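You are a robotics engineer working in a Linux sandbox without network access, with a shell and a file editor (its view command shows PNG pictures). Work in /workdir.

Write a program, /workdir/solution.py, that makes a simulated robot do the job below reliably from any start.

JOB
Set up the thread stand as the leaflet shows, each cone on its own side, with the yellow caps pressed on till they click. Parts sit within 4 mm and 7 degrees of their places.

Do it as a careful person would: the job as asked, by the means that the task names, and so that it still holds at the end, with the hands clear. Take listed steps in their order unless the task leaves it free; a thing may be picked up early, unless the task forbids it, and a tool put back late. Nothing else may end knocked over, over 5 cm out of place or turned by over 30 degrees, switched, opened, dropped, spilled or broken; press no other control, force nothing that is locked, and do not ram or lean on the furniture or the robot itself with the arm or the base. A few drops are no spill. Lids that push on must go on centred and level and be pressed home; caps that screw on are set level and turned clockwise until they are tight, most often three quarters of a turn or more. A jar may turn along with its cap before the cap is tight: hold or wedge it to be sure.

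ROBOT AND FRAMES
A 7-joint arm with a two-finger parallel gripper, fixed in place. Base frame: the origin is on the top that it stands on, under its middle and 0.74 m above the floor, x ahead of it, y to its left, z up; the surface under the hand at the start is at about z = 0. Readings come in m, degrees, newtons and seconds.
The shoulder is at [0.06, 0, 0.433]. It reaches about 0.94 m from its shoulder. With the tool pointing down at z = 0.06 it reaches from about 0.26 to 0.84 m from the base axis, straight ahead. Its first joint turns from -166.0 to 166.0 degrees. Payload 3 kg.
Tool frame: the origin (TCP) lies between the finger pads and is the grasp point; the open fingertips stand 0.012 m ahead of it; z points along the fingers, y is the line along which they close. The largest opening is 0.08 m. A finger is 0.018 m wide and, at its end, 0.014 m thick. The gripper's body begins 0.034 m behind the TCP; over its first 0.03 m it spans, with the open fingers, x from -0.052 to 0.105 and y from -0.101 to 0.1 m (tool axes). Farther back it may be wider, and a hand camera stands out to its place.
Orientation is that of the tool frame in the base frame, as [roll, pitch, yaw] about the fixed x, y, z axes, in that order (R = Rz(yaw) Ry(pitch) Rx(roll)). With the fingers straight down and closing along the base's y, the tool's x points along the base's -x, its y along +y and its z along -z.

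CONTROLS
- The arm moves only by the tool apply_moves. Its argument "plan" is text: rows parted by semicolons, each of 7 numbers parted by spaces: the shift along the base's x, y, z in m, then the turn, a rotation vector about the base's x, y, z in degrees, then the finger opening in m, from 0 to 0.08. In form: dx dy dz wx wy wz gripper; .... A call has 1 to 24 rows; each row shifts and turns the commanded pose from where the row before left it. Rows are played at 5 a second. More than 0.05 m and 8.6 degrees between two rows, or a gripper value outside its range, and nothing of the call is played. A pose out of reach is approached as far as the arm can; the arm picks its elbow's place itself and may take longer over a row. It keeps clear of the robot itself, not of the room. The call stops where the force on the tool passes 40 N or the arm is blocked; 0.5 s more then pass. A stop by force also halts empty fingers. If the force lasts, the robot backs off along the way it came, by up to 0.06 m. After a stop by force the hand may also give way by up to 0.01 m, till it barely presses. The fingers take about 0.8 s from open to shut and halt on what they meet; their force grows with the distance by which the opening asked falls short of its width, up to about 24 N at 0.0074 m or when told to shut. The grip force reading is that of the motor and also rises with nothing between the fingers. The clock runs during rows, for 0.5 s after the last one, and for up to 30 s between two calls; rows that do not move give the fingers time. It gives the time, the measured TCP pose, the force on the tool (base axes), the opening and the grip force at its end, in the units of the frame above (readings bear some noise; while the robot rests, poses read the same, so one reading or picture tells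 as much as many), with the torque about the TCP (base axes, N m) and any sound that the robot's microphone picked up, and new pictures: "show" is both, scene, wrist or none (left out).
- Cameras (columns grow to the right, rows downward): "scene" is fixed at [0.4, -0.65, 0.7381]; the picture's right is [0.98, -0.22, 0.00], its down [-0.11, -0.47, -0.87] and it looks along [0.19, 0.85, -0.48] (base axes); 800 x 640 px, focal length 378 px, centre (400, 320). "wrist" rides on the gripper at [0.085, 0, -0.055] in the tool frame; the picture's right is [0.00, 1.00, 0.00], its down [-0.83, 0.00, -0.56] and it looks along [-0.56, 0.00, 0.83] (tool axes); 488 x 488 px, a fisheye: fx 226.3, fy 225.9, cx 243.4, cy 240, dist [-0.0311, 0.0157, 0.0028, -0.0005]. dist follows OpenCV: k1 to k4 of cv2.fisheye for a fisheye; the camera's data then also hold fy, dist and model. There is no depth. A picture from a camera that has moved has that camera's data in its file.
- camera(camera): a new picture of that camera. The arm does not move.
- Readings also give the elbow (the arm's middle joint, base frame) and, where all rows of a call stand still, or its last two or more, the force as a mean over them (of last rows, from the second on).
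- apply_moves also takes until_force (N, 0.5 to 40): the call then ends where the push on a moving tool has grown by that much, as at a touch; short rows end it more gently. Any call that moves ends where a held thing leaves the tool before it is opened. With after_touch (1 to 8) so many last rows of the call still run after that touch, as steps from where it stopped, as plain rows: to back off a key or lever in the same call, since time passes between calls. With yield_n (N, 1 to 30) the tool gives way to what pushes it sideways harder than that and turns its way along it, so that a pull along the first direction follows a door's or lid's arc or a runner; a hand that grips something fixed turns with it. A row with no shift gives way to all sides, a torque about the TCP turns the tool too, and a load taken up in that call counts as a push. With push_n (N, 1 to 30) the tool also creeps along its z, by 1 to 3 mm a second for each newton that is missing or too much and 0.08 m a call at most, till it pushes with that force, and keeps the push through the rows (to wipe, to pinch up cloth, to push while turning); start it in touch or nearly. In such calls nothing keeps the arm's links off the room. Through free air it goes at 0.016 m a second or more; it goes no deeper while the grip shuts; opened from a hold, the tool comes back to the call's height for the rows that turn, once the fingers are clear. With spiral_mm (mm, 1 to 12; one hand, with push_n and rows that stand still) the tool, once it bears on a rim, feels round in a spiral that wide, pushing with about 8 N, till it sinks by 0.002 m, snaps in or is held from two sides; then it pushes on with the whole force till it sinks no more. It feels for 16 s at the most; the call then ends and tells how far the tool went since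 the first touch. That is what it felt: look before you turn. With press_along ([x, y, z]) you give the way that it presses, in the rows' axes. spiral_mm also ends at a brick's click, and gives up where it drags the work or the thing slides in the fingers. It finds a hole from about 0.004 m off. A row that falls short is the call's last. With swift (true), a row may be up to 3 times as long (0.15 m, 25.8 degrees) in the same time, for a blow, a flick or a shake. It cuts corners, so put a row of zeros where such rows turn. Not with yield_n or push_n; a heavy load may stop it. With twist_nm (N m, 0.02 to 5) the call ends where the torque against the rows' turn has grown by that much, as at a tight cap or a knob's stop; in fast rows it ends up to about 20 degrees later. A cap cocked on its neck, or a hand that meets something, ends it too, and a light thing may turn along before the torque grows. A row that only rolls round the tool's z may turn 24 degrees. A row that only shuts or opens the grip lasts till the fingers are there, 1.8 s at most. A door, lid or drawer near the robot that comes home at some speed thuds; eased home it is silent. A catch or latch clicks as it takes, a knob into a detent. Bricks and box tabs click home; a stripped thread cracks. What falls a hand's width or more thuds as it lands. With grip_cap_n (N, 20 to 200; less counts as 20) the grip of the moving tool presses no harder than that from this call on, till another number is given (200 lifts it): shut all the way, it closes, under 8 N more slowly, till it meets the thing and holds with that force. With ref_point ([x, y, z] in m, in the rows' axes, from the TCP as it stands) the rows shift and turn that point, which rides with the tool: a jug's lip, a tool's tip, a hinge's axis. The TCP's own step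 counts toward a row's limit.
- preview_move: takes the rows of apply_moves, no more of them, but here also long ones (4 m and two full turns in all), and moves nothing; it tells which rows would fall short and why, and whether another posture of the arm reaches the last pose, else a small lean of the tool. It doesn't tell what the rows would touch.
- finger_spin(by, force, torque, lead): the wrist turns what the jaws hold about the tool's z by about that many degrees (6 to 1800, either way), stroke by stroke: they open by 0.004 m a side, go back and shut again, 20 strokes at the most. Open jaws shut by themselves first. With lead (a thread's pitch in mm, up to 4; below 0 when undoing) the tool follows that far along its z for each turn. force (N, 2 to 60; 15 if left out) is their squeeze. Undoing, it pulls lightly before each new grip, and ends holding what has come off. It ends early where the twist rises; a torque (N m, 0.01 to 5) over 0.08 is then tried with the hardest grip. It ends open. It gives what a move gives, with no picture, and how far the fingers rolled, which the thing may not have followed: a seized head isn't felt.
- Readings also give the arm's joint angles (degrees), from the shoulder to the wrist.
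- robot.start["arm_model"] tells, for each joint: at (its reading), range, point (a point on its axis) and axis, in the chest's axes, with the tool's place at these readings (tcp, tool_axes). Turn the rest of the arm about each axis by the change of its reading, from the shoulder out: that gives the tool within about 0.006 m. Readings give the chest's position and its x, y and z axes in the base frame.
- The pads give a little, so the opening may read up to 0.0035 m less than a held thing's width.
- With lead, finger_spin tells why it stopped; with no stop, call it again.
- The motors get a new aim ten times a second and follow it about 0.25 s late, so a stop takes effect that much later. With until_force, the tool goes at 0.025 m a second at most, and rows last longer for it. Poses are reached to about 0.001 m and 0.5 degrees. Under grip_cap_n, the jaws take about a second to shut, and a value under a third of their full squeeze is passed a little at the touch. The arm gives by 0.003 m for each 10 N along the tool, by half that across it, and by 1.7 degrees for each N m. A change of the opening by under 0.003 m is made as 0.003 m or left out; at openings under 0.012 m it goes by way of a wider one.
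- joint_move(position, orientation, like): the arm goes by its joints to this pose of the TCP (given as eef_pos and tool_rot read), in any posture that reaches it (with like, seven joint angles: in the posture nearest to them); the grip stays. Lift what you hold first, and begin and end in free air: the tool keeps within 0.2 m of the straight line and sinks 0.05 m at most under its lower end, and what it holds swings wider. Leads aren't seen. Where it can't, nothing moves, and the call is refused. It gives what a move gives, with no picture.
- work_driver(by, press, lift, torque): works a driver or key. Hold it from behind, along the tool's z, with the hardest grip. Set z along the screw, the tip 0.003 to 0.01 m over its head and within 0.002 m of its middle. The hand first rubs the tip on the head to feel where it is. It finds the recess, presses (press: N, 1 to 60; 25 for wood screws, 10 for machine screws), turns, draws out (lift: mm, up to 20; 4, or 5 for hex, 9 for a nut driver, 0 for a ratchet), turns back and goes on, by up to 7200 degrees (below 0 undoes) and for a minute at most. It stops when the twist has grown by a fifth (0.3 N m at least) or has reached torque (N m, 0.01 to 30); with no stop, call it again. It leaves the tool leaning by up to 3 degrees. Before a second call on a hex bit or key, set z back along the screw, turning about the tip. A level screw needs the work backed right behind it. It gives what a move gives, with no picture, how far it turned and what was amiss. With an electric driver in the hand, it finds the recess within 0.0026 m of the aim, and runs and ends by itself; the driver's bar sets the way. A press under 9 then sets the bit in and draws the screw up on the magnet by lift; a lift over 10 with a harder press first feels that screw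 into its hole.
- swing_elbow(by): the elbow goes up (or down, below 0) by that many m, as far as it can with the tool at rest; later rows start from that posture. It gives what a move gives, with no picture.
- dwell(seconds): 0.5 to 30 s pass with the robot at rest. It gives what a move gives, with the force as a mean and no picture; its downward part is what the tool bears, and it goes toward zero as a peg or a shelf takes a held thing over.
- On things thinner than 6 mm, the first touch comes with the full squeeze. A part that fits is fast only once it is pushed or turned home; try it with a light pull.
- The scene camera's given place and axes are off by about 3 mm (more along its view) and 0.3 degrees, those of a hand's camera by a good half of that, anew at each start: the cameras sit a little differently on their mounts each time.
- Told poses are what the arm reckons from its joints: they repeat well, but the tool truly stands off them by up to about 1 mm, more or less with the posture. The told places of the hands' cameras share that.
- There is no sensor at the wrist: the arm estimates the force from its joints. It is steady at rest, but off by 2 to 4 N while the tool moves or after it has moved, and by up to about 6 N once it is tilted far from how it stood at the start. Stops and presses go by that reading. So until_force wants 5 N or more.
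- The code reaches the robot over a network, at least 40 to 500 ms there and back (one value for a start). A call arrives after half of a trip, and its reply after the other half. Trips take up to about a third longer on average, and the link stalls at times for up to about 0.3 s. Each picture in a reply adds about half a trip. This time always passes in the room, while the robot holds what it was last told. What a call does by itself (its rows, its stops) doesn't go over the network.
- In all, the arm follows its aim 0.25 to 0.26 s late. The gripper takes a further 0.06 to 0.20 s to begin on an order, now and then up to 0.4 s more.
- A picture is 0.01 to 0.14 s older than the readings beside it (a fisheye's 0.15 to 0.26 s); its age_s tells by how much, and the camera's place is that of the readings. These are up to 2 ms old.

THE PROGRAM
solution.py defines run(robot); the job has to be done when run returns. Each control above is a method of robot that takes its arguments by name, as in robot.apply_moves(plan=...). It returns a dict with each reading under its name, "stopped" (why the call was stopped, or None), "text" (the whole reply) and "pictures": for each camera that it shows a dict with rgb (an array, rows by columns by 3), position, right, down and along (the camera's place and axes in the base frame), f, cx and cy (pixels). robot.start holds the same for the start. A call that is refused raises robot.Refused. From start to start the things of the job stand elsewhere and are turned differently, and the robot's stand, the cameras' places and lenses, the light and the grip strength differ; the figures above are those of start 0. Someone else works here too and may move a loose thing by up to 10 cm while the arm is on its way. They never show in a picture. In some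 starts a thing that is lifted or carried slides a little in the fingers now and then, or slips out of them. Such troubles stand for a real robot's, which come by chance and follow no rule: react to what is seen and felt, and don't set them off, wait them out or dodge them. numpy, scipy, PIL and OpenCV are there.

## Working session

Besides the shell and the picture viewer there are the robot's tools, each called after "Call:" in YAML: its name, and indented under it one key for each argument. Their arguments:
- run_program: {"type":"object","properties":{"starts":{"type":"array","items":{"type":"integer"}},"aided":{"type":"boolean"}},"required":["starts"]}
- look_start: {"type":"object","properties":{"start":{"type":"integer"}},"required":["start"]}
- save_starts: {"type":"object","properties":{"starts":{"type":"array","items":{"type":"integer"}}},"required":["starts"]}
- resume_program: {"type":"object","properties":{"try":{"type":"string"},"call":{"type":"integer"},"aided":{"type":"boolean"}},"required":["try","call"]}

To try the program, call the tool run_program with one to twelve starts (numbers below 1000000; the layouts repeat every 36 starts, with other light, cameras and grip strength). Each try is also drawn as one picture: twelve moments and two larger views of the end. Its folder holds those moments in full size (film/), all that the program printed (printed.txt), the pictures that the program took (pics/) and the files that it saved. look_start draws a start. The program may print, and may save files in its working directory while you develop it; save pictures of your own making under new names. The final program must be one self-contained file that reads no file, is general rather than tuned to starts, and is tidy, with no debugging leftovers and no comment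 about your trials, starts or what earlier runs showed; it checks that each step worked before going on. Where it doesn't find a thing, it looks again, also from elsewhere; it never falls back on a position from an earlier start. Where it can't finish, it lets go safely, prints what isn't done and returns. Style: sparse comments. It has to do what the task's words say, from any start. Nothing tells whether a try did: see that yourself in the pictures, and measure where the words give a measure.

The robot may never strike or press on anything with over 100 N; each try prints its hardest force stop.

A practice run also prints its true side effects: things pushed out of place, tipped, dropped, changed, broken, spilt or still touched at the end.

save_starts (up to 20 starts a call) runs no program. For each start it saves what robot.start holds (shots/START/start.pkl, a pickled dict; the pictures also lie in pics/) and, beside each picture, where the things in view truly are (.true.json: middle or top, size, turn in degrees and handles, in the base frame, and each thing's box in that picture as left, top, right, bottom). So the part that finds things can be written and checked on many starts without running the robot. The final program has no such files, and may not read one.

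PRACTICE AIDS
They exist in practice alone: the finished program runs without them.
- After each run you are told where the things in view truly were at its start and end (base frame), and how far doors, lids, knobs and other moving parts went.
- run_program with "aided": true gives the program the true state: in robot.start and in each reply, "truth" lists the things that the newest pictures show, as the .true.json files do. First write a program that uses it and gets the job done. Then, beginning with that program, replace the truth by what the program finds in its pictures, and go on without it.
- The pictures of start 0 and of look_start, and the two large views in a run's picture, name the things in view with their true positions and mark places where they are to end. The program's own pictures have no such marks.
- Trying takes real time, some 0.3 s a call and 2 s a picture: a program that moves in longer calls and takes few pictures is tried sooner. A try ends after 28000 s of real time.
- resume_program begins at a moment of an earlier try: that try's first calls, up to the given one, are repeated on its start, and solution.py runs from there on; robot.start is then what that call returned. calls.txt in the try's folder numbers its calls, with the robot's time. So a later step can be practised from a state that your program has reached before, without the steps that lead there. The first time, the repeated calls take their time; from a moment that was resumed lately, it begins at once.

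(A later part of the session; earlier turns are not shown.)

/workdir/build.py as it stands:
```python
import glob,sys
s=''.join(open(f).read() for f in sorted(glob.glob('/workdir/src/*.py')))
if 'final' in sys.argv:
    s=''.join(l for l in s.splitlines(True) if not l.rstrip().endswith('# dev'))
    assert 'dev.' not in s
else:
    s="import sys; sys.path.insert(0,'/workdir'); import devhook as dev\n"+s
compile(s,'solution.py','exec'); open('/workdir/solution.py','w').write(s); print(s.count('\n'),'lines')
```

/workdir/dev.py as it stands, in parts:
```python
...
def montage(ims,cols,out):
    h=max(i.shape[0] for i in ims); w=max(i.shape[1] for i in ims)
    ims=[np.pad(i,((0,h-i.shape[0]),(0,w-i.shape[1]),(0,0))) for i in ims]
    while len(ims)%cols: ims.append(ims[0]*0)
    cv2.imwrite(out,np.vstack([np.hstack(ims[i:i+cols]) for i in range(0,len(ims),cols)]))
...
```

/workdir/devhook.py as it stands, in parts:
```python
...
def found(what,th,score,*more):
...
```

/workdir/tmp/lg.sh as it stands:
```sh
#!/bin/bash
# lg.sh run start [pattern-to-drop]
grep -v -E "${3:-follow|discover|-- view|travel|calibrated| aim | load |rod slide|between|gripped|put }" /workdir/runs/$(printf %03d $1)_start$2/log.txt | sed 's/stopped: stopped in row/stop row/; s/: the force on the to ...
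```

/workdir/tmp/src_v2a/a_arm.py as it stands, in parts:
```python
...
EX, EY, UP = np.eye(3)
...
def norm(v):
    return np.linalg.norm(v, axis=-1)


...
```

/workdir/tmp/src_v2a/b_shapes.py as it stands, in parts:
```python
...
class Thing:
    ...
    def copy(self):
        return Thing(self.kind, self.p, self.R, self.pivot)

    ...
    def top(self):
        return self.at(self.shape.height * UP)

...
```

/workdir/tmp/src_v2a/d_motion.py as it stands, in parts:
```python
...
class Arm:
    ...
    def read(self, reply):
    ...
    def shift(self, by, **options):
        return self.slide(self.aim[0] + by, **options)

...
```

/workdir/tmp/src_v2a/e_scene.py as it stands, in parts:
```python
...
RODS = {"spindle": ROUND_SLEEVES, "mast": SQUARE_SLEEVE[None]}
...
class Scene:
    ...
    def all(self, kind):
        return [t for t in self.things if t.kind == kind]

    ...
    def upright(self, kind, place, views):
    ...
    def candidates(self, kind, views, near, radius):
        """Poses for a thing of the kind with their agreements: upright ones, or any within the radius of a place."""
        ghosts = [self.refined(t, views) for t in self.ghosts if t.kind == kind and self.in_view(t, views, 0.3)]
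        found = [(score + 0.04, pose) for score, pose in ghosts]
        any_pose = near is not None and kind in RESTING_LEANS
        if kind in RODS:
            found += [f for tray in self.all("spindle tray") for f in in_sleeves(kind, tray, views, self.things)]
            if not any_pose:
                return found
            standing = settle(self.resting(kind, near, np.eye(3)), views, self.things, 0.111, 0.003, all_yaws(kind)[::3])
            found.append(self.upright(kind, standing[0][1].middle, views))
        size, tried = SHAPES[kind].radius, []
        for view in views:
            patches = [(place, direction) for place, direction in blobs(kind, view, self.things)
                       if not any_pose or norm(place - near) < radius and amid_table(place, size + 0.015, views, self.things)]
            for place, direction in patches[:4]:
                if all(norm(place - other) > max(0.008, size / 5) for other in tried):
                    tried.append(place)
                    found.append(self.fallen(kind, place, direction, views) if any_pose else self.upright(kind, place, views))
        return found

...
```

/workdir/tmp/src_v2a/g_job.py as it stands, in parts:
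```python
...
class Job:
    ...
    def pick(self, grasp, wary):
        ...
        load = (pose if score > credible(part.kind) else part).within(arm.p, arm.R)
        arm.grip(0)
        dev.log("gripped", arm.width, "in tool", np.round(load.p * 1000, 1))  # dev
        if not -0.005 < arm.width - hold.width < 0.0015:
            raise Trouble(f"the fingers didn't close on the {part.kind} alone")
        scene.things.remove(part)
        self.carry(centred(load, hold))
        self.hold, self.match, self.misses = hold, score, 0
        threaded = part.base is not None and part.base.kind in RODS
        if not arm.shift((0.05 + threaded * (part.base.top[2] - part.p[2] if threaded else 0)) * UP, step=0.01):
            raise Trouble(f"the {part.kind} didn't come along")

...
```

```bash
cd /workdir; for s in 1 2 3 27 30; do echo == $s; tmp/lg.sh 16 $s 'follow.*[0-9]$|follow.* $|discover|-- view|travel|calibrated| aim | load |rod slide|between|put |held|peck \[0. 0. 0.\]|down |touch|push|stop row|pick '; done; tmp/lg.sh 16 2 'follow|discover|travel' | grep -A40 -B12 "didn't come"
```

```text
== 1
  55.2 c22 mount [ 1.12  0.89  0.18  0.09 -0.07 -0.23]
  71.8 c31 gripped 0.0121 in tool [ 1.2  0.6 99.9]
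  89.4 c42    stop row 3 (touch)
  96.6 c48    on site spindle 0.65 err   0.3   0.5  -1.8 lean 0.7/0 -1.3
 112.0 c57 gripped 0.0119 in tool [-1.000e-01  4.000e-01  1.003e+02]
 126.8 c67    stop row 3 (touch)
 134.2 c73    on site spindle 0.48 err  -0.9   0.2  -0.9 lean 0.3/0 -0.4
 148.3 c82 gripped 0.024 in tool [-0.4 -0.2 23.8]
 172.1 c98    on site holder 0.92 err  -0.1   0.6  -0.5 lean 0.4/0 -0.5
 189.0 c108 gripped 0.023 in tool [ 6.3 -0.3 25.6]
 215.4 c124    on site holder 0.95 err   0.6   0.4   0.9 lean 0.6/0 0.9
 230.5 c132 gripped 0.0415 in tool [33.4 -0.1 57.2]
 250.7 c142    stop row 19 (touch)
 257.6 c148    on site red cone 0.88 err  -0.2   0.3  -0.1 lean 0.9/0 -0.1
 271.2 c156 gripped 0.0399 in tool [-0.4 -0.2 65.8]
 277.0 c160    follow spindle 0.10 err  -0.5  -1.0  -0.7 lean 1.0/0 DOUBT
 288.8 c165    stop row 19 (touch)
 295.5 c171    on site blue cone 0.79 err  -0.3  -0.3   0.3 lean 0.4/0 0.3
 309.8 c179 gripped 0.0252 in tool [ 0.2  0.1 13.2]
 318.0 c184    follow spindle 0.05 err  -0.9   1.7  -0.7 lean 1.5/1 DOUBT
 327.8 c189    SOUND heard: snap
 327.8 c189 pressed 135.4 [ 0.3  0.7 22.3] 1
 335.7 c196    on site cap 0.91 err  -0.2   0.8  -1.7 lean 0.6/0 -1.2
 351.1 c204 gripped 0.0252 in tool [-8.3  0.  14.7]
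 357.9 c208    follow holder 0.26 err   0.2  -0.4  -0.1 lean 3.0/0 DOUBT
 360.5 c210    follow holder 0.32 err   0.4  -0.3  -0.1 lean 3.1/0 DOUBT
 367.4 c213    stop row 15 (touch)
 367.4 c213    SOUND heard: snap
 367.4 c213 pressed 139.5 [ 1.5 -0.8  2.3] 2
 375.4 c220    on site cap 0.96 err   1.3  -0.6   7.8 lean 4.2/0 8.4
 387.8 c226    on site cap 0.90 err  -0.0   0.7  -1.3 lean 1.1/0 -0.8
 401.7 c234 gripped 0.0121 in tool [4.000e-01 1.000e-01 1.461e+02]
 408.4 c238    follow holder 0.33 err   1.4  -0.3  -0.1 lean 1.4/0 DOUBT
 415.9 c243    stop row 5 (touch)
 422.9 c249    on site mast 0.65 err   1.2  -0.2  -2.0 yaw -1.0 lean 0.1/0 -1.5
 436.7 c257 gripped 0.0233 in tool [-0.8  2.1 13.2]
 444.3 c262    follow holder 0.30 err   0.8   0.3  -0.1 lean 1.1/0 DOUBT
 451.9 c267    stop row 3 (touch)
 458.9 c273    on site guide 0.65 err  -0.3   0.5   1.5 yaw -0.1 lean 1.9/2 -0.2
 471.5 c280 END cpu 25
== 2
  46.5 c17    follow foot 0.40 err   2.1  -2.1   0.5 yaw  0.1 lean 0.0/0 DOUBT
  46.5 c17      search foot 0.44 err   0.4  -2.3   0.5 yaw -1.0 lean 0.0/0
  55.7 c21 mount [-0.31 -1.99 -3.07 -0.08 -0.21 -0.33]
  73.4 c30 gripped 0.012 in tool [-0.5 -0.5 99.7]
  92.1 c41    stop row 3 (touch)
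  99.9 c47    on site spindle 0.64 err   0.8   0.0  -1.5 lean 0.6/0 -1.0
 116.5 c55 gripped 0.012 in tool [  0.2   0.  100. ]
 134.3 c65    stop row 3 (touch)
 142.3 c71    on site spindle 0.47 err   0.7  -0.8  -1.2 lean 0.2/0 -0.7
 161.1 c81 gripped 0.0228 in tool [ 7.8  0.1 24.4]
 188.8 c97    on site holder 0.90 err   1.5   0.7   2.6 lean 0.2/0 2.6
 204.5 c106 gripped 0.0225 in tool [ 6.4  0.4 25. ]
 232.7 c123    on site holder 0.84 err   0.7   0.2  -0.1 lean 0.7/0 -0.1
 248.1 c131 gripped 0.0408 in tool [ 0.6  0.5 66.2]
 268.4 c140    stop row 19 (touch)
 276.2 c146    on site red cone 0.90 err   1.6  -0.6   0.1 lean 0.3/0 0.1
 291.8 c154 gripped 0.0405 in tool [ 0.3  0.4 65.8]
 311.1 c163    stop row 19 (touch)
 318.9 c169    on site blue cone 0.75 err   1.6  -1.4   2.2 lean 0.2/0 2.2
 334.8 c178 gripped 0.0252 in tool [ 0.5  0.6 14.2]
 354.1 c188    SOUND heard: snap
 354.1 c188 pressed 133.9 [ 0.3 -0.8 19.1] 1
 363.3 c195    on site cap 0.89 err   1.5  -0.2   0.3 lean 0.3/0 0.8
 379.8 c203 gripped 0.0252 in tool [ 1.   0.3 13.8]
 398.1 c212    SOUND heard: snap
 398.1 c212 pressed 135.0 [-1.4  0.2 23.7] 2
 407.1 c219    on site cap 0.88 err   0.7  -0.5  -0.7 lean 0.3/0 -0.2
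 421.8 c227 gripped 0.012 in tool [ -0.7   0.5 145.7]
 423.6 c228 TROUBLE the mast didn't come along [0.221 0.361 0.2  ]
 482.9 c254 gripped 0.012 in tool [1.900e+00 1.000e-01 1.461e+02]
 495.4 c262    stop row 4 (touch)
 499.7 c265 peck [-0.  -2.6  0. ] 18.3 of 26 [-0.9 -0.4  1.6]
 501.7 c266    stop row 5 (touch)
 509.6 c272    on site mast 0.55 err   0.9  -0.3  -0.8 yaw -3.1 lean 0.4/0 -0.3
 525.1 c280 gripped 0.0234 in tool [ 0.1  2.6 13.9]
 533.2 c285    follow holder 0.20 err   0.9  -0.1   0.1 lean 1.6/0 DOUBT
 533.2 c285    follow holder 0.40 err   1.6  -2.2   0.1 lean 4.6/0 DOUBT
 541.5 c290    stop row 3 (touch)
 549.7 c296    on site guide 0.62 err  -0.3   0.1   1.3 yaw -1.0 lean 1.4/2 -0.3
 566.4 c304 END cpu 33
== 3
  59.3 c21 mount [-0.72 -1.09  0.76 -0.26  0.09 -0.01]
  77.6 c29 gripped 0.0108 in tool [-86.9  -0.2  49.4]
  95.3 c39    stop row 3 (touch)
 103.7 c45    on site spindle 0.58 err  -0.5  -0.2  -1.7 lean 0.8/0 -1.2
 120.6 c53 gripped 0.0118 in tool [-70.7  -0.2  70.8]
 139.1 c63    stop row 3 (touch)
 147.6 c69    on site spindle 0.48 err  -0.3   0.0  -0.9 lean 0.5/0 -0.4
 166.3 c78 gripped 0.024 in tool [-0.2 -0.1 23.7]
 197.1 c95    on site holder 0.85 err   0.2  -0.1  -0.2 lean 0.7/0 -0.2
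 214.4 c103 gripped 0.0228 in tool [ 5.9 -0.3 25.3]
 242.9 c119    on site holder 0.96 err  -0.7  -0.2  -0.2 lean 0.3/0 -0.2
 260.7 c127 gripped 0.041 in tool [17.3 -0.1 63.7]
 281.6 c136    stop row 19 (touch)
 289.9 c142    on site red cone 0.85 err   0.2   0.3  -0.2 lean 0.6/0 -0.2
 306.2 c150 gripped 0.041 in tool [-0.7 -0.3 65.9]
 325.8 c159    stop row 19 (touch)
 334.1 c165    on site blue cone 0.84 err  -0.4   0.5  -0.1 lean 0.8/0 -0.1
 349.2 c173 gripped 0.0252 in tool [ 0.4  0.1 14. ]
 357.4 c178    follow holder 0.16 err  -0.3   0.3  -0.0 lean 0.8/0 DOUBT
 368.9 c183    stop row 16 (touch)
 368.9 c183    SOUND heard: snap
 368.9 c183 pressed 136.9 [-3.4 -0.8  2.9] 1
 378.2 c190    on site cap 0.82 err   0.1   0.4  -1.6 lean 0.2/0 -1.1
 395.6 c198 gripped 0.0252 in tool [-8.6  0.  14.9]
 406.0 c203    follow holder 0.32 err  -0.5  -0.3  -0.2 lean 1.4/0 DOUBT
 406.0 c203    follow holder 0.37 err  -0.7  -0.9  -0.0 lean 1.7/0 DOUBT
 417.2 c208    SOUND heard: snap
 417.2 c208 pressed 139.7 [-0.5 -3.5 23.2] 2
 426.6 c215    on site cap 0.96 err  -0.4   0.3   0.8 lean 3.6/0 1.3
 442.7 c223 gripped 0.012 in tool [-37.6  -0.7 141.2]
 449.1 c227    follow holder 0.36 err  -0.1  -0.5  -0.2 lean 1.9/0 DOUBT
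 466.4 c238    on site mast 0.62 err   0.6   1.0  -1.5 yaw  0.2 lean 1.1/0 -1.0
 482.1 c246 gripped 0.0232 in tool [-0.9  2.4 13.9]
 500.2 c256    stop row 3 (touch)
 508.7 c262    on site guide 0.62 err   0.0   0.1   1.9 yaw -0.7 lean 1.9/3 -0.5
 524.9 c268 END cpu 25
== 27
  55.1 c21 mount [-0.42 -0.36 -0.5  -0.14  0.06 -0.06]
  72.7 c29 gripped 0.0117 in tool [-70.7   0.1  70.9]
  87.6 c38    stop row 3 (touch)
  95.7 c44    on site spindle 0.54 err   0.1   0.2  -1.5 lean 0.9/0 -1.0
 111.2 c52 gripped 0.0118 in tool [-71.   -0.4  70.2]
 130.4 c63    stop row 3 (touch)
 138.9 c69    on site spindle 0.40 err  -0.8   0.5  -1.6 lean 1.2/0 -1.1
 156.4 c78 gripped 0.0231 in tool [-6.6 -0.1 24.8]
 182.4 c94    on site holder 0.86 err   0.5  -0.1  -0.6 lean 0.6/0 -0.6
 194.8 c100    MOVED cone holder [0.4, 0.008, 0.018] 42.0 -> [0.377, 0.065, 0.018] 41.0 tilt 0 tcp [0.4   0.008 0.073]
 194.8 c100    follow holder 0.01 err  23.7 -55.7  -0.2 lean 0.0/0 DOUBT
 194.8 c100 TROUBLE the holder isn't where it was [0.4   0.008 0.073]
 218.2 c112    follow holder 0.01 err  25.9 -56.3  -0.2 lean 0.0/0 DOUBT
 280.0 c132 gripped 0.0226 in tool [-13.4   0.4  23.5]
 306.9 c148    on site holder 0.88 err  -0.3  -0.9   1.5 lean 0.3/0 1.5
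 321.9 c156 gripped 0.041 in tool [16.9  0.2 64. ]
 342.4 c165    stop row 19 (touch)
 350.7 c171    on site red cone 0.83 err   0.0  -0.6  -0.7 lean 0.8/0 -0.7
 366.5 c179 gripped 0.041 in tool [-0.4 -0.4 65.9]
 385.5 c188    stop row 19 (touch)
 393.5 c194    on site blue cone 0.86 err  -0.1  -0.3   0.2 lean 1.1/0 0.2
 408.6 c202 gripped 0.0251 in tool [ 0.8 -0.  13.9]
 417.1 c207    follow holder 0.28 err  -0.5  -0.6  -0.2 lean 1.6/0 DOUBT
 428.0 c212    SOUND heard: snap
 428.0 c212 pressed 135.1 [ 1.5  3.8 23.7] 1
 437.2 c219    on site cap 0.82 err   0.3  -0.6  -2.1 lean 0.4/0 -1.6
 454.5 c227 gripped 0.025 in tool [-8.7 -0.3 15. ]
 465.1 c232    follow holder 0.28 err   0.5  -0.5  -0.2 lean 0.3/0 DOUBT
 476.1 c237    SOUND heard: snap
 476.1 c237 pressed 139.4 [ 1.8  0.7 25.5] 2
 485.0 c244    on site cap 0.86 err  -0.0  -0.5   0.8 lean 3.2/0 1.3
 500.4 c252 gripped 0.012 in tool [-38.4  -0.9 141. ]
 506.7 c256    follow holder 0.23 err   0.5  -0.2  -0.2 lean 1.2/0 DOUBT
 515.6 c261    stop row 5 (touch)
 523.7 c267    on site mast 0.67 err   1.0   0.4  -2.0 yaw  0.7 lean 0.9/0 -1.5
 538.9 c275 gripped 0.0235 in tool [-1.1  2.3 13.9]
 547.9 c280    follow holder 0.39 err   1.7  -0.2  -0.1 lean 0.8/0 DOUBT
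 556.3 c285    stop row 3 (touch)
 564.5 c291    on site guide 0.66 err  -0.6   0.0   1.3 yaw -0.7 lean 1.3/3 -1.0
 580.0 c297 END cpu 42
== 30
  35.4 c13    follow mast 0.33 err   0.3   1.0  -0.5 yaw -0.9 lean 0.5/0 DOUBT
  53.8 c22 mount [0.07 1.23 0.38 0.03 0.15 0.16]
  70.6 c31 gripped 0.012 in tool [-0.3  0.3 99.9]
  84.7 c41    stop row 3 (touch)
  91.3 c47    on site spindle 0.22 err  -0.8   0.8  -1.4 lean 0.7/0 -0.9
 105.1 c56 gripped 0.012 in tool [-1.000e-01 -4.000e-01  1.003e+02]
 120.8 c67    stop row 3 (touch)
 127.7 c73    on site spindle 0.36 err  -0.2   0.5  -1.5 lean 0.4/0 -1.0
 141.9 c82 gripped 0.0237 in tool [-0.2 -0.2 23.7]
 164.5 c98    on site holder 0.91 err   0.8  -0.1   3.0 lean 0.5/0 3.0
 178.3 c107 gripped 0.0237 in tool [-0.5  0.4 24. ]
 201.6 c123    on site holder 0.85 err   0.6   0.2   0.7 lean 0.5/0 0.7
 215.0 c131 gripped 0.0411 in tool [-17.    0.2  63.5]
 235.4 c142    stop row 19 (touch)
 242.0 c148    on site red cone 0.87 err  -0.6  -0.5   1.7 lean 0.4/0 1.7
 254.9 c156 gripped 0.0411 in tool [-0.2 -0.3 66.3]
 272.8 c166    stop row 19 (touch)
 279.6 c172    on site blue cone 0.77 err   0.4  -0.9   1.2 lean 1.2/0 1.2
 292.3 c180 gripped 0.0247 in tool [-4.  -0.3 16. ]
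 309.9 c191    stop row 16 (touch)
 309.9 c191    SOUND heard: snap
 309.9 c191 pressed 139.3 [-0.4 -2.3  2.5] 1
 317.5 c198    on site cap 0.93 err   0.0   0.6  -0.6 lean 0.4/0 -0.1
 333.8 c207 gripped 0.0247 in tool [-12.   -0.3  12.8]
 350.8 c218    stop row 15 (touch)
 350.8 c218    SOUND heard: snap
 350.8 c218 pressed 140.3 [ 1.1 -3.   0.4] 2
 358.2 c225    on site cap 0.96 err  -0.2   0.6   0.0 lean 0.5/0 0.6
 370.2 c233 gripped 0.012 in tool [  0.5  -0.4 146.2]
 389.6 c248    on site mast 0.30 err  -0.1  -0.2  -0.7 yaw  0.5 lean 0.3/0 -0.2
 403.6 c256 gripped 0.0177 in tool [-12.1   1.3  20.2]
 411.3 c262    follow holder 0.21 err  -0.1  -0.0   0.1 lean 1.8/0 DOUBT
 411.3 c262    follow holder 0.18 err  -0.2   0.9   0.0 lean 0.9/0 DOUBT
 418.7 c267    stop row 3 (touch)
 425.5 c273    on site guide 0.62 err  -1.2   0.7   1.3 yaw -0.4 lean 0.4/2 -0.0
 437.3 c279 END cpu 28
 398.1 c212 pressed 135.0 [-1.4  0.2 23.7] 2
 407.1 c219 -- view 66 tcp [0.476 0.232 0.226] cpu 21
 407.1 c219    on site cap 0.88 err   0.7  -0.5  -0.7 lean 0.3/0 -0.2
 407.1 c219 pick mast cost 0.15 tilt 0.0 hold [  0.   0. 146.] 0.036000000000000004 lean 1
 411.7 c222 -- view 67 tcp [0.221 0.36  0.26 ] cpu 21
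 411.7 c222    aim mast 0.00 err   1.0  -0.1  -0.6 yaw -3.4 lean 0.5/0
 416.4 c224 -- view 68 tcp [0.222 0.361 0.195] cpu 21
 416.4 c224    aim mast 0.00 err   1.0  -0.2  -0.7 yaw -2.1 lean 0.6/0
 420.2 c226 -- view 69 tcp [0.222 0.361 0.149] cpu 21
 420.2 c226    between mast 0.58 err   0.7  -1.1  -0.8 yaw -1.0 lean 1.1/0
 421.8 c227 gripped 0.012 in tool [ -0.7   0.5 145.7]
 423.6 c228    stop row 5: the held thing left the tool; the commanded pose is now the measured one
 423.6 c228 TROUBLE the mast didn't come along [0.221 0.361 0.2  ]
 434.2 c236 -- view 70 tcp [0.215 0.326 0.241] cpu 21
 439.4 c238 -- view 71 tcp [0.254 0.372 0.242] cpu 21
 447.1 c240 -- view 72 tcp [0.19  0.376 0.242] cpu 22
 457.5 c242 -- view 73 tcp [0.222 0.362 0.244] cpu 30
 462.5 c244 -- view 74 tcp [0.222 0.363 0.244] cpu 30
 467.6 c246 -- view 75 tcp [0.221 0.362 0.244] cpu 30
 467.6 c246 pick mast cost 0.18 tilt 0.0 hold [  0.   0. 146.] 0.036000000000000004 lean 0
 472.9 c249 -- view 76 tcp [0.221 0.362 0.26 ] cpu 31
 472.9 c249    aim mast 0.00 err   1.9   0.2  -0.3 yaw  1.8 lean 0.0/0
 477.5 c251 -- view 77 tcp [0.222 0.362 0.195] cpu 31
 477.5 c251    aim mast 0.00 err   2.0  -0.1  -0.3 yaw  1.6 lean 0.0/0
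 481.3 c253 -- view 78 tcp [0.223 0.362 0.15 ] cpu 31
 481.3 c253    between mast 0.57 err   4.2  -0.5  -0.3 yaw  2.0 lean 0.0/0
 482.9 c254 gripped 0.012 in tool [1.900e+00 1.000e-01 1.461e+02]
 485.9 c256 -- view 79 tcp [0.223 0.362 0.2  ] cpu 31
 485.9 c256    rod slide 0.8 0.27
 485.9 c256    held mast 0.72 err   5.2  -0.4   0.9 yaw -0.4 lean 0.3/0
 485.9 c256 load [  1.8  -0.3 145.6] [ 0.001  0.003 -1.   ] 0.012
 485.9 c256 put mast back cost 0.1
 489.3 c258 -- view 80 tcp [0.418 0.289 0.216] cpu 31
 489.3 c258    rod slide 0.0 0.44
 489.3 c258    held mast 0.73 err   0.6  -3.9   0.8 yaw -0.3 lean 0.2/0
 489.3 c258 load [  2.1  -0.3 145.9] [-0.001  0.003 -1.   ] 0.012
 492.4 c260 -- view 81 tcp [0.42  0.29  0.194] cpu 31
 492.4 c260    rod slide 0.3 0.45
 492.4 c260    held mast 0.67 err   1.3  -4.2   0.1 yaw -0.4 lean 0.2/0
 492.4 c260 load [  2.4  -0.3 145.9] [-0.002  0.003 -1.   ] 0.012
 495.4 c262    stop row 4 (touch)
 495.4 c262 peck [0. 0. 0.] 26.4 of 26 [-1.2  0.2  2.9]
 499.7 c265 peck [-0.  -2.6  0. ] 18.3 of 26 [-0.9 -0.4  1.6]
 501.7 c266    stop row 5 (touch)
 501.7 c266 down 0.2 short 0 [-0.5  0.6  1.2]
 509.6 c272 -- view 82 tcp [0.418 0.286 0.246] cpu 32
 509.6 c272    on site mast 0.55 err   0.9  -0.3  -0.8 yaw -3.1 lean 0.4/0 -0.3
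 509.6 c272 pick guide cost 0.31 tilt 0.0 hold [ 0. -2. 10.] 0.048 lean 0
 514.6 c275 -- view 83 tcp [0.654 0.23  0.128] cpu 32
 514.6 c275    aim guide 0.00 err  -0.2  -0.8  -0.5 yaw  0.1 lean 0.0/0
 519.2 c277 -- view 84 tcp [0.653 0.229 0.063] cpu 32
 519.2 c277    aim guide 0.00 err  -0.0  -0.8  -0.5 yaw  0.4 lean 0.0/0
 523.1 c279 -- view 85 tcp [0.654 0.229 0.018] cpu 32
```

```bash
cd /workdir; cat > tmp/ed.py <<'E'
def ed(f,*pairs):
    p='/workdir/src/'+f+'.py'; s=open(p).read()
    for a,b in zip(pairs[::2],pairs[1::2]):
        assert s.count(a)==1,(s.count(a),a)
        s=s.replace(a,b)
    open(p,'w').write(s)
E
python3 - <<'E'
exec(open('/workdir/tmp/ed.py').read())
ed('e_scene','''            found.append(self.upright(kind, standing[0][1].middle, views))
''','''            place = standing[0][1].middle
            if all(norm((place - rod.middle)[:2]) > 0.015 for _, rod in found):
                found.append(self.upright(kind, place, views))
''')
ed('g_job','''        threaded = part.base is not None and part.base.kind in RODS
        if not arm.shift((0.05 + threaded * (part.base.top[2] - part.p[2] if threaded else 0)) * UP, step=0.01):
''','''        threaded = part.base.top[2] - part.p[2] if part.base and part.base.kind in RODS else 0
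        if not arm.shift((threaded + 0.05) * UP, step=0.01):
''')
E
python3 build.py final; python3 -c "import solution"
```

```text
1763 lines
```

Call:
run_program:
  starts: [40,41,42,43]

```text
start 40: the program ran to its end; ended at 467 s after 284 calls; force stops 0; side effects: none; picture: runs/017_start40/film.png
truly, at the start (base frame, m): thread stand foot middle [0.258, -0.414, 0.018], turned -114.0 degrees; cone spindle middle [0.36, -0.063, 0.067], turned -92.0 degrees; cone holder middle [0.245, -0.079, 0.018], turned -92.0 degrees; red thread cone middle [0.344, -0.726, 0.044], turned -83.0 degrees; cone spindle middle [0.358, -0.133, 0.067], turned -92.0 degrees; cone holder middle [0.241, -0.179, 0.018], turned -92.0 degrees; blue thread cone middle [0.331, -0.617, 0.044], turned -83.0 degrees; guide mast middle [0.355, -0.203, 0.091], turned -92.0 degrees; thread guide middle [0.211, -0.687, 0.013], turned -83.0 degrees; spindle cap middle [0.254, -0.606, 0.013], turned -83.0 degrees; spindle cap middle [0.272, -0.755, 0.013], turned -83.0 degrees
truly, at the end (base frame, m): thread stand foot middle [0.258, -0.414, 0.018], turned -114.0 degrees; red thread cone middle [0.264, -0.356, 0.078], turned -63.0 degrees; cone holder middle [0.219, -0.456, 0.042], turned 139.0 degrees; blue thread cone middle [0.218, -0.456, 0.078], turned -63.0 degrees; guide mast middle [0.294, -0.43, 0.097], turned -114.0 degrees; thread guide middle [0.269, -0.418, 0.172], turned -114.0 degrees; spindle cap middle [0.264, -0.356, 0.132], turned -121.0 degrees; spindle cap middle [0.219, -0.456, 0.132], turned -81.0 degrees; thread stand leaflet middle [0.555, -0.432, 0.133], turned -88.0 degrees; thread cone tray middle [0.268, -0.68, 0.007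], turned -83.0 degrees; spindle tray middle [0.288, -0.13, 0.014], turned -92.0 degrees
The thread stand is set up.

start 41: the program ran to its end; ended at 569 s after 332 calls; force stops 0; side effects: none; picture: runs/017_start41/film.png
truly, at the start (base frame, m): thread stand foot middle [0.291, 0.388, 0.018], turned -97.0 degrees; cone spindle middle [0.354, 0.714, 0.067], turned -93.0 degrees; cone holder middle [0.238, 0.7, 0.018], turned -93.0 degrees; red thread cone middle [0.356, 0.064, 0.044], turned -96.0 degrees; cone spindle middle [0.35, 0.644, 0.067], turned -93.0 degrees; cone holder middle [0.233, 0.601, 0.018], turned -93.0 degrees; blue thread cone middle [0.366, 0.174, 0.044], turned -96.0 degrees; guide mast middle [0.346, 0.574, 0.091], turned -93.0 degrees; thread guide middle [0.234, 0.131, 0.013], turned -96.0 degrees; spindle cap middle [0.294, 0.201, 0.013], turned -96.0 degrees; spindle cap middle [0.279, 0.052, 0.013], turned -96.0 degrees; spindle tray middle [0.28, 0.648, 0.014], turned -93.0 degrees; thread cone tray middle [0.291, 0.126, 0.007], turned -96.0 degrees
truly, at the end (base frame, m): thread stand foot middle [0.291, 0.388, 0.018], turned -97.0 degrees; cone holder middle [0.265, 0.335, 0.042], turned -120.0 degrees; red thread cone middle [0.281, 0.444, 0.078], turned -87.0 degrees; cone holder middle [0.281, 0.444, 0.042], turned -101.0 degrees; blue thread cone middle [0.266, 0.335, 0.078], turned -79.0 degrees; guide mast middle [0.331, 0.382, 0.097], turned -97.0 degrees; thread guide middle [0.303, 0.386, 0.172], turned -97.0 degrees; spindle cap middle [0.28, 0.445, 0.132], turned -119.0 degrees; spindle cap middle [0.265, 0.335, 0.132], turned 108.0 degrees; thread stand leaflet middle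 [0.555, 0.39, 0.133], turned -90.0 degrees; spindle tray middle [0.28, 0.648, 0.014], turned -93.0 degrees; thread cone tray middle [0.291, 0.126, 0.007], turned -96.0 degrees
blue cone, right: the blue cone didn't come along
guide, back: the fingers didn't close on the guide alone
The thread stand is set up.

start 42: the program ran to its end; ended at 758 s after 446 calls; force stops 1, the hardest at 40 N; side effects: none; picture: runs/017_start42/film.png
truly, at the start (base frame, m): thread stand foot middle [0.49, 0.195, 0.018], turned -120.0 degrees; cone spindle middle [0.779, 0.355, 0.067], turned -146.0 degrees; cone holder middle [0.697, 0.439, 0.018], turned -146.0 degrees; red thread cone middle [0.347, -0.091, 0.044], turned -134.0 degrees; cone spindle middle [0.721, 0.316, 0.067], turned -146.0 degrees; cone holder middle [0.615, 0.383, 0.018], turned -146.0 degrees; blue thread cone middle [0.423, -0.012, 0.044], turned -134.0 degrees; guide mast middle [0.663, 0.277, 0.091], turned -146.0 degrees; thread guide middle [0.293, 0.037, 0.013], turned -134.0 degrees; spindle cap middle [0.383, 0.055, 0.013], turned -134.0 degrees; spindle cap middle [0.279, -0.054, 0.013], turned -134.0 degrees; spindle tray middle [0.681, 0.374, 0.014], turned -146.0 degrees
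truly, at the end (base frame, m): thread stand foot middle [0.49, 0.195, 0.018], turned -120.0 degrees; cone holder middle [0.448, 0.156, 0.042], turned -161.0 degrees; red thread cone middle [0.501, 0.251, 0.078], turned -133.0 degrees; cone holder middle [0.502, 0.251, 0.042], turned -146.0 degrees; blue thread cone middle [0.447, 0.156, 0.078], turned -133.0 degrees; guide mast middle [0.524, 0.175, 0.097], turned -119.0 degrees; thread guide middle [0.499, 0.189, 0.171], turned -119.0 degrees; spindle cap middle [0.502, 0.251, 0.132], turned -73.0 degrees; spindle cap middle [0.448, 0.156, 0.132], turned -43.0 degrees; thread stand leaflet middle [0.713, -0.004, 0.133], turned -134.0 degrees; thread cone tray middle [0.326, 0.003, 0.007], turned -136.0 degrees; spindle tray middle [0.681, 0.374, 0.014], turned -146.0 degrees
cap, left: the cap isn't where it was
guide, back: the fingers didn't close on the guide alone
guide, back: the fingers didn't close on the guide alone
guide, back: the fingers didn't close on the guide alone
guide, back: the fingers didn't close on the guide alone
guide, back: the fingers didn't close on the guide alone
guide, back: the fingers didn't close on the guide alone
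guide, back: the fingers didn't close on the guide alone
The thread stand is set up.

start 43: the program ran to its end; ended at 511 s after 277 calls; force stops 0; side effects: none; picture: runs/017_start43/film.png
truly, at the start (base frame, m): thread stand foot middle [0.272, 0.452, 0.018], turned -78.0 degrees; cone spindle middle [0.358, 0.792, 0.067], turned -94.0 degrees; cone holder middle [0.242, 0.78, 0.018], turned -94.0 degrees; red thread cone middle [0.352, 0.098, 0.044], turned -91.0 degrees; cone spindle middle [0.353, 0.722, 0.067], turned -94.0 degrees; cone holder middle [0.235, 0.68, 0.018], turned -94.0 degrees; blue thread cone middle [0.354, 0.208, 0.044], turned -91.0 degrees; guide mast middle [0.348, 0.652, 0.091], turned -94.0 degrees; thread guide middle [0.225, 0.157, 0.013], turned -91.0 degrees; spindle cap middle [0.28, 0.23, 0.013], turned -91.0 degrees; spindle cap middle [0.276, 0.08, 0.013], turned -91.0 degrees; thread cone tray middle [0.283, 0.155, 0.007], turned -91.0 degrees; thread stand leaflet middle [0.556, 0.418, 0.133], turned -91.0 degrees
truly, at the end (base frame, m): thread stand foot middle [0.272, 0.452, 0.018], turned -78.0 degrees; cone holder middle [0.266, 0.394, 0.042], turned -142.0 degrees; red thread cone middle [0.242, 0.501, 0.078], turned -78.0 degrees; cone holder middle [0.242, 0.502, 0.042], turned -142.0 degrees; blue thread cone middle [0.266, 0.394, 0.078], turned -80.0 degrees; guide mast middle [0.311, 0.46, 0.097], turned -78.0 degrees; thread guide middle [0.283, 0.454, 0.172], turned -78.0 degrees; spindle cap middle [0.242, 0.502, 0.132], turned -124.0 degrees; spindle cap middle [0.266, 0.394, 0.132], turned 85.0 degrees; thread stand leaflet middle [0.556, 0.418, 0.133], turned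 -91.0 degrees; spindle tray middle [0.283, 0.727, 0.014], turned -94.0 degrees; thread cone tray middle [0.283, 0.155, 0.007], turned -91.0 degrees
The thread stand is set up.
```

```bash
cd /workdir; ls runs/017_start42 | head; tail -n +285 runs/017_start42/calls.txt | cut -c1-210 | head -60; cp solution.py tmp/final_v2a.py; python3 build.py
```

```text
calls.txt
film
film.png
pics
printed.txt
solution.py
285 486.6 s apply_moves
286 487.5 s apply_moves
287 488.6 s apply_moves
288 490.4 s apply_moves
289 491.5 s apply_moves
290 492.8 s apply_moves
291 495.3 s joint_move
292 496.2 s apply_moves
293 499.8 s joint_move
294 500.7 s apply_moves
295 503.4 s joint_move
296 504.3 s apply_moves
297 505.6 s apply_moves
298 508.6 s joint_move
299 509.5 s apply_moves
300 512.9 s apply_moves
301 513.8 s apply_moves
302 516.5 s apply_moves
303 517.3 s apply_moves
304 518.7 s apply_moves
305 519.6 s apply_moves
306 520.5 s apply_moves
307 521.5 s apply_moves
308 523.4 s apply_moves
309 524.6 s apply_moves
310 525.9 s apply_moves
311 528.5 s joint_move
312 529.4 s apply_moves
313 533.0 s joint_move
314 533.9 s apply_moves
315 536.6 s joint_move
316 537.4 s apply_moves
317 538.7 s apply_moves
318 541.7 s joint_move
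319 542.6 s apply_moves
320 546.1 s apply_moves
321 547.0 s apply_moves
322 549.6 s apply_moves
323 550.4 s apply_moves
324 551.8 s apply_moves
325 552.7 s apply_moves
326 553.6 s apply_moves
327 554.8 s apply_moves
328 556.7 s apply_moves
329 558.0 s apply_moves
330 559.2 s apply_moves
331 561.8 s joint_move
332 562.7 s apply_moves
333 566.4 s joint_move
334 567.3 s apply_moves
335 570.0 s joint_move
336 570.9 s apply_moves
337 572.2 s apply_moves
338 575.2 s joint_move
339 576.0 s apply_moves
340 579.5 s apply_moves
341 580.4 s apply_moves
342 583.0 s apply_moves
343 583.9 s apply_moves
344 585.2 s apply_moves
1792 lines
```

Call:
run_program:
  starts: [42,41]
  aided: true

```text
start 42: the program ran to its end; ended at 555 s after 329 calls; force stops 0; side effects: none; picture: runs/018_start42/film.png
truly, at the start (base frame, m): thread stand foot middle [0.49, 0.195, 0.018], turned -120.0 degrees; cone spindle middle [0.779, 0.355, 0.067], turned -146.0 degrees; cone holder middle [0.697, 0.439, 0.018], turned -146.0 degrees; red thread cone middle [0.347, -0.091, 0.044], turned -134.0 degrees; cone spindle middle [0.721, 0.316, 0.067], turned -146.0 degrees; cone holder middle [0.615, 0.383, 0.018], turned -146.0 degrees; blue thread cone middle [0.423, -0.012, 0.044], turned -134.0 degrees; guide mast middle [0.663, 0.277, 0.091], turned -146.0 degrees; thread guide middle [0.293, 0.037, 0.013], turned -134.0 degrees; spindle cap middle [0.383, 0.055, 0.013], turned -134.0 degrees; spindle cap middle [0.279, -0.054, 0.013], turned -134.0 degrees; spindle tray middle [0.681, 0.374, 0.014], turned -146.0 degrees
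truly, at the end (base frame, m): thread stand foot middle [0.49, 0.195, 0.018], turned -120.0 degrees; cone holder middle [0.448, 0.156, 0.042], turned -161.0 degrees; red thread cone middle [0.501, 0.251, 0.078], turned -132.0 degrees; cone holder middle [0.502, 0.251, 0.042], turned -145.0 degrees; blue thread cone middle [0.447, 0.156, 0.078], turned -133.0 degrees; guide mast middle [0.525, 0.175, 0.097], turned -121.0 degrees; thread guide middle [0.501, 0.189, 0.172], turned -121.0 degrees; spindle cap middle [0.502, 0.251, 0.132], turned -163.0 degrees; spindle cap middle [0.447, 0.156, 0.132], turned -43.0 degrees; thread stand leaflet middle [0.713, -0.004, 0.133], turned -134.0 degrees; spindle tray middle [0.681, 0.374, 0.014], turned -146.0 degrees; thread cone tray middle [0.335, -0.003, 0.007], turned -134.0 degrees
The thread stand is set up.

start 41: the program ran to its end; ended at 511 s after 303 calls; force stops 0; side effects: none; picture: runs/018_start41/film.png
truly, at the start (base frame, m): thread stand foot middle [0.291, 0.388, 0.018], turned -97.0 degrees; cone spindle middle [0.354, 0.714, 0.067], turned -93.0 degrees; cone holder middle [0.238, 0.7, 0.018], turned -93.0 degrees; red thread cone middle [0.356, 0.064, 0.044], turned -96.0 degrees; cone spindle middle [0.35, 0.644, 0.067], turned -93.0 degrees; cone holder middle [0.233, 0.601, 0.018], turned -93.0 degrees; blue thread cone middle [0.366, 0.174, 0.044], turned -96.0 degrees; guide mast middle [0.346, 0.574, 0.091], turned -93.0 degrees; thread guide middle [0.234, 0.131, 0.013], turned -96.0 degrees; spindle cap middle [0.294, 0.201, 0.013], turned -96.0 degrees; spindle cap middle [0.279, 0.052, 0.013], turned -96.0 degrees; spindle tray middle [0.28, 0.648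, 0.014], turned -93.0 degrees; thread cone tray middle [0.291, 0.126, 0.007], turned -96.0 degrees
truly, at the end (base frame, m): thread stand foot middle [0.291, 0.388, 0.018], turned -97.0 degrees; cone holder middle [0.266, 0.335, 0.042], turned -116.0 degrees; red thread cone middle [0.281, 0.444, 0.078], turned -87.0 degrees; cone holder middle [0.281, 0.444, 0.042], turned -103.0 degrees; blue thread cone middle [0.266, 0.336, 0.078], turned -108.0 degrees; guide mast middle [0.331, 0.382, 0.097], turned -97.0 degrees; thread guide middle [0.303, 0.386, 0.172], turned -97.0 degrees; spindle cap middle [0.28, 0.444, 0.132], turned -119.0 degrees; spindle cap middle [0.266, 0.335, 0.132], turned 148.0 degrees; thread stand leaflet middle [0.555, 0.39, 0.133], turned -90.0 degrees; spindle tray middle [0.28, 0.648, 0.014], turned -93.0 degrees; thread cone tray middle [0.291, 0.126, 0.007], turned -96.0 degrees
spindle, left: the spindle isn't where it was
The thread stand is set up.
```

```bash
cd /workdir; ls runs/017_start42/pics | wc -l; ls runs/017_start42/pics | grep png | tr '\n' ' ' | cut -c1-1500; echo; grep -v -E "s (apply_moves|joint_move)$" runs/017_start42/calls.txt | head -20; tmp/lg.sh 18 42 'discover|-- view|travel|calibrated| load |rod slide|follow.*[0-9] *$' | tail -42;  tmp/lg.sh 18 41 'travel|calibrated| load |rod slide' | grep -B8 -A25 TROUBLE
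```

```text
270
000_scene.png 000_wrist.png 003_wrist.png 006_wrist.png 008_wrist.png 011_wrist.png 014_wrist.png 016_wrist.png 021_wrist.png 023_wrist.png 026_wrist.png 029_wrist.png 035_wrist.png 038_wrist.png 040_wrist.png 044_wrist.png 049_wrist.png 051_wrist.png 062_wrist.png 067_wrist.png 070_wrist.png 073_wrist.png 076_wrist.png 080_wrist.png 082_wrist.png 093_wrist.png 098_wrist.png 100_wrist.png 103_wrist.png 106_wrist.png 110_wrist.png 112_wrist.png 122_wrist.png 127_wrist.png 129_wrist.png 132_wrist.png 135_wrist.png 140_wrist.png 142_wrist.png 152_wrist.png 156_wrist.png 158_wrist.png 160_wrist.png 164_wrist.png 168_wrist.png 170_wrist.png 180_wrist.png 184_wrist.png 186_wrist.png 188_wrist.png 191_wrist.png 194_wrist.png 196_wrist.png 206_wrist.png 209_wrist.png 211_wrist.png 220_wrist.png 223_wrist.png 226_wrist.png 229_wrist.png 232_wrist.png 234_wrist.png 237_wrist.png 239_wrist.png 242_wrist.png 245_wrist.png 249_wrist.png 251_wrist.png 262_wrist.png 268_wrist.png 270_wrist.png 272_wrist.png 275_wrist.png 279_wrist.png 282_wrist.png 292_wrist.png 295_wrist.png 298_wrist.png 300_wrist.png 303_wrist.png 305_wrist.png 307_wrist.png 317_wrist.png 321_wrist.png 323_wrist.png 325_wrist.png 335_wrist.png 337_wrist.png 339_wrist.png 342_wrist.png 344_wrist.png 347_wrist.png 356_wrist.png 358_wrist.png 360_wrist.png 363_wrist.png 366_wrist.png 368_wrist.png 377_wrist.png 379_wrist.png 381_wrist.png 385_wrist.png 387_wrist.png 389_wrist.png 398_wrist.png 400_wrist.png 402_wrist.png 40

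 431.7 c249 put mast back cost 0.09
 434.6 c251    held mast 0.40 err  -0.5  -1.0  -0.0 yaw  0.5 lean 0.4/1
 437.4 c253    held mast 0.34 err  -0.5  -1.4  -0.3 yaw  0.4 lean 0.3/1
 440.4 c255 peck [0. 0. 0.] 18.2 of 26 [ 2.8 -0.4 -0.6]
 442.3 c256    stop row 5 (touch)
 442.3 c256 down -0.1 short 0 [ 1.8 -0.6  0.8]
 449.3 c262    on site mast 0.34 err  -0.3  -0.1  -1.1 yaw -0.4 lean 0.4/0 -0.6
 449.3 c262 pick guide cost 1.98 tilt 15.0 hold [ 0. -2. 10.] 0.048 lean 0
 456.5 c266    aim guide 0.00 err  -0.1   0.4  -0.5 yaw  0.3 lean 0.0/0
 460.8 c268    aim guide 0.00 err   0.1   0.3  -0.5 yaw  0.0 lean 0.0/0
 464.3 c270    between guide 0.55 err   0.3   0.5  -0.5 yaw -0.4 lean 0.0/0
 465.7 c271 gripped 0.0192 in tool [-3.9 -2.2 15.2]
 468.3 c273    held guide 0.37 err  -0.9  -1.7   0.5 yaw  2.3 lean 0.0/0
 468.3 c273      slid guide 0.50 err  -2.0  -3.1   2.6 yaw  2.6 lean 10.2/0
 468.3 c273 put guide back cost 0.13
 475.6 c276    held guide 0.48 err  -1.6  -3.6   2.4 yaw  3.2 lean 0.3/10
 478.4 c278    held guide 0.48 err  -1.5  -3.5   2.5 yaw  2.7 lean 0.3/10
 481.2 c280    stop row 4 (touch)
 481.2 c280 peck [0. 0. 0.] 21.2 of 18 [1.5 1.1 0.7]
 485.0 c283 peck [-1.3 -2.3  0. ] 15.1 of 18 [1.7 0.5 3.3]
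 486.2 c284    stop row 3 (touch)
 486.2 c284 down 13.7 short 0 [1.5 0.5 0.8]
 489.2 c287    stop row 3 (touch)
 489.2 c287 down 13.6 short 0 [ 0.3 -0.1  0.4]
 492.3 c290    stop row 3 (touch)
 492.3 c290 down 13.5 short 0 [ 0.4 -0.6  2.1]
 495.3 c293    stop row 3 (touch)
 495.3 c293 down 13.1 short 0 [ 1.6 -0.4  2.6]
 498.4 c296    stop row 3 (touch)
 498.4 c296 down 13.2 short 0 [ 1.6 -0.8  0.8]
 501.4 c299    stop row 3 (touch)
 501.4 c299 down 12.7 short 0 [ 1.1 -0.4  0.8]
 504.5 c302    stop row 3 (touch)
 504.5 c302 down 13.0 short 0 [ 2.8 -0.5  0. ]
 513.9 c310    on site guide 0.59 err   0.0  -0.9   2.3 yaw  0.1 lean 1.6/5 8.5
 528.3 c316    on site guide 0.60 err  -0.3  -0.2   0.8 yaw -0.3 lean 2.9/5 7.6
 537.4 c319    stop row 24 (touch)
 539.5 c320    stop row 7 (touch)
 539.5 c320 press home True 1.2
 543.2 c323    MOVED thread guide [0.501, 0.19, 0.179] -121.0 -> [0.501, 0.189, 0.172] -121.0 tilt 2 tcp [0.524 0.176 0.265]
 543.2 c323    on site guide 0.63 err  -1.0   0.7   1.0 yaw  0.0 lean 3.8/2 1.2
 554.8 c329 END cpu 27
  63.0 c22 mount [ 1.35  0.1  -1.53 -0.39 -0.11  0.12]
  63.0 c22 pick spindle cost 0.36 tilt 0.0 hold [  0.   0. 100.] 0.036000000000000004 lean 2
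  73.7 c27 -- view 11 tcp [0.355 0.713 0.213] cpu 18
  73.7 c27    follow spindle 0.44 err   0.5  -3.0  -0.5 lean 1.5/0 
  73.7 c27    follow spindle tray 0.81 err   0.8  -1.0   0.0 yaw -0.3 lean 0.0/0 
  73.7 c27    follow holder 0.81 err   0.3  -1.0   0.1 lean 0.0/0 
  73.7 c27    follow holder 0.84 err   1.0  -0.7   0.1 lean 0.0/0 
  73.7 c27    follow spindle 0.03 err   2.0  -6.3  -0.6 lean 1.5/0 DOUBT
  73.7 c27 TROUBLE the spindle isn't where it was [0.355 0.713 0.213]
  82.8 c35 -- view 12 tcp [0.329 0.69  0.242] cpu 19
  87.5 c37 -- view 13 tcp [0.388 0.702 0.241] cpu 19
  90.9 c39 -- view 14 tcp [0.278 0.764 0.242] cpu 19
  90.9 c39    follow spindle tray 0.79 err   0.8  -1.6   0.0 yaw -0.3 lean 0.0/0 
  90.9 c39    follow holder 0.75 err   0.2  -1.5   0.1 lean 0.0/0 
  90.9 c39    follow holder 0.79 err   0.7  -1.0   0.1 lean 0.0/0 
  90.9 c39    follow spindle 0.16 err   2.0  -6.2  -0.6 lean 0.8/0 DOUBT
  90.9 c39    follow spindle 0.48 err   1.2  -1.7  -0.7 lean 0.6/0 
  90.9 c39    follow mast 0.38 err   1.0  -1.1  -0.9 yaw -0.6 lean 0.2/0 
  90.9 c39    discover spindle 0.54 err   1.2  -1.1  -0.5 lean 0.4/0 True
  90.9 c39    discover spindle 0.20 err   2.0  -6.1  -0.7 lean 0.9/0 False
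  90.9 c39    discover spindle 0.08 err -103.2 -43.8  -0.5 lean 0.0/0 False
  90.9 c39    discover spindle 0.00 err   0.8  -1.8  -0.5 lean 0.0/0 False
  94.5 c41 -- view 15 tcp [0.308 0.693 0.178] cpu 19
  98.0 c43 -- view 16 tcp [0.345 0.659 0.179] cpu 20
 101.7 c45 -- view 17 tcp [0.349 0.709 0.179] cpu 20
 101.7 c45    follow spindle tray 0.82 err   1.2  -1.5   0.0 yaw -0.2 lean 0.0/0 
 101.7 c45    follow foot 0.49 err   1.6  -2.8   0.3 yaw  0.2 lean 0.0/0 
 101.7 c45    follow holder 0.73 err   0.2  -1.6   0.1 lean 0.0/0 
 101.7 c45    follow holder 0.74 err   1.0  -0.9   0.1 lean 0.0/0 
 101.7 c45    follow spindle 0.48 err   1.0  -1.3  -1.1 lean 0.2/0 
 101.7 c45    follow mast 0.53 err   1.0  -1.3  -1.1 yaw  1.3 lean 0.3/0 
 101.7 c45    discover spindle 0.70 err   1.0  -1.2  -1.4 lean 0.1/0 True
 101.7 c45    discover spindle 0.62 err   0.9  -1.2  -0.5 lean 0.1/0 False
 101.7 c45    discover spindle 0.00 err   1.1  -1.5  -0.5 lean 0.0/0 False
```

```bash
cd /workdir; cat runs/017_start42/printed.txt | head -3; python3 - <<'E'
import cv2,glob,numpy as np,json
exec(open('dev.py').read())
fs=sorted(glob.glob('runs/017_start42/pics/*_wrist.png'))
print([int(os.path.basename(f)[:3]) for f in fs][84:])
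sel=[303,305,307,317,325,347,368,389,404,410,412,425]
ims=[]
nums=[int(os.path.basename(f)[:3]) for f in fs]
for n in sel:
    i=int(np.argmin(abs(np.array(nums)-n))); im=cv2.imread(fs[i])[40:400,44:444].copy(); cv2.putText(im,str(nums[i]),(5,20),0,.7,(0,0,255),2); ims.append(im)
montage(ims,4,'tmp/m.png')
E
```

```text
cap, left: the cap isn't where it was
guide, back: the fingers didn't close on the guide alone
guide, back: the fingers didn't close on the guide alone
[325, 335, 337, 339, 342, 344, 347, 356, 358, 360, 363, 366, 368, 377, 379, 381, 385, 387, 389, 398, 400, 402, 406, 408, 410, 419, 421, 423, 427, 429, 431, 440, 442, 444, 448, 450, 452, 461, 463, 465, 469, 471, 473, 476, 479, 481, 490, 492, 495, 497]
```

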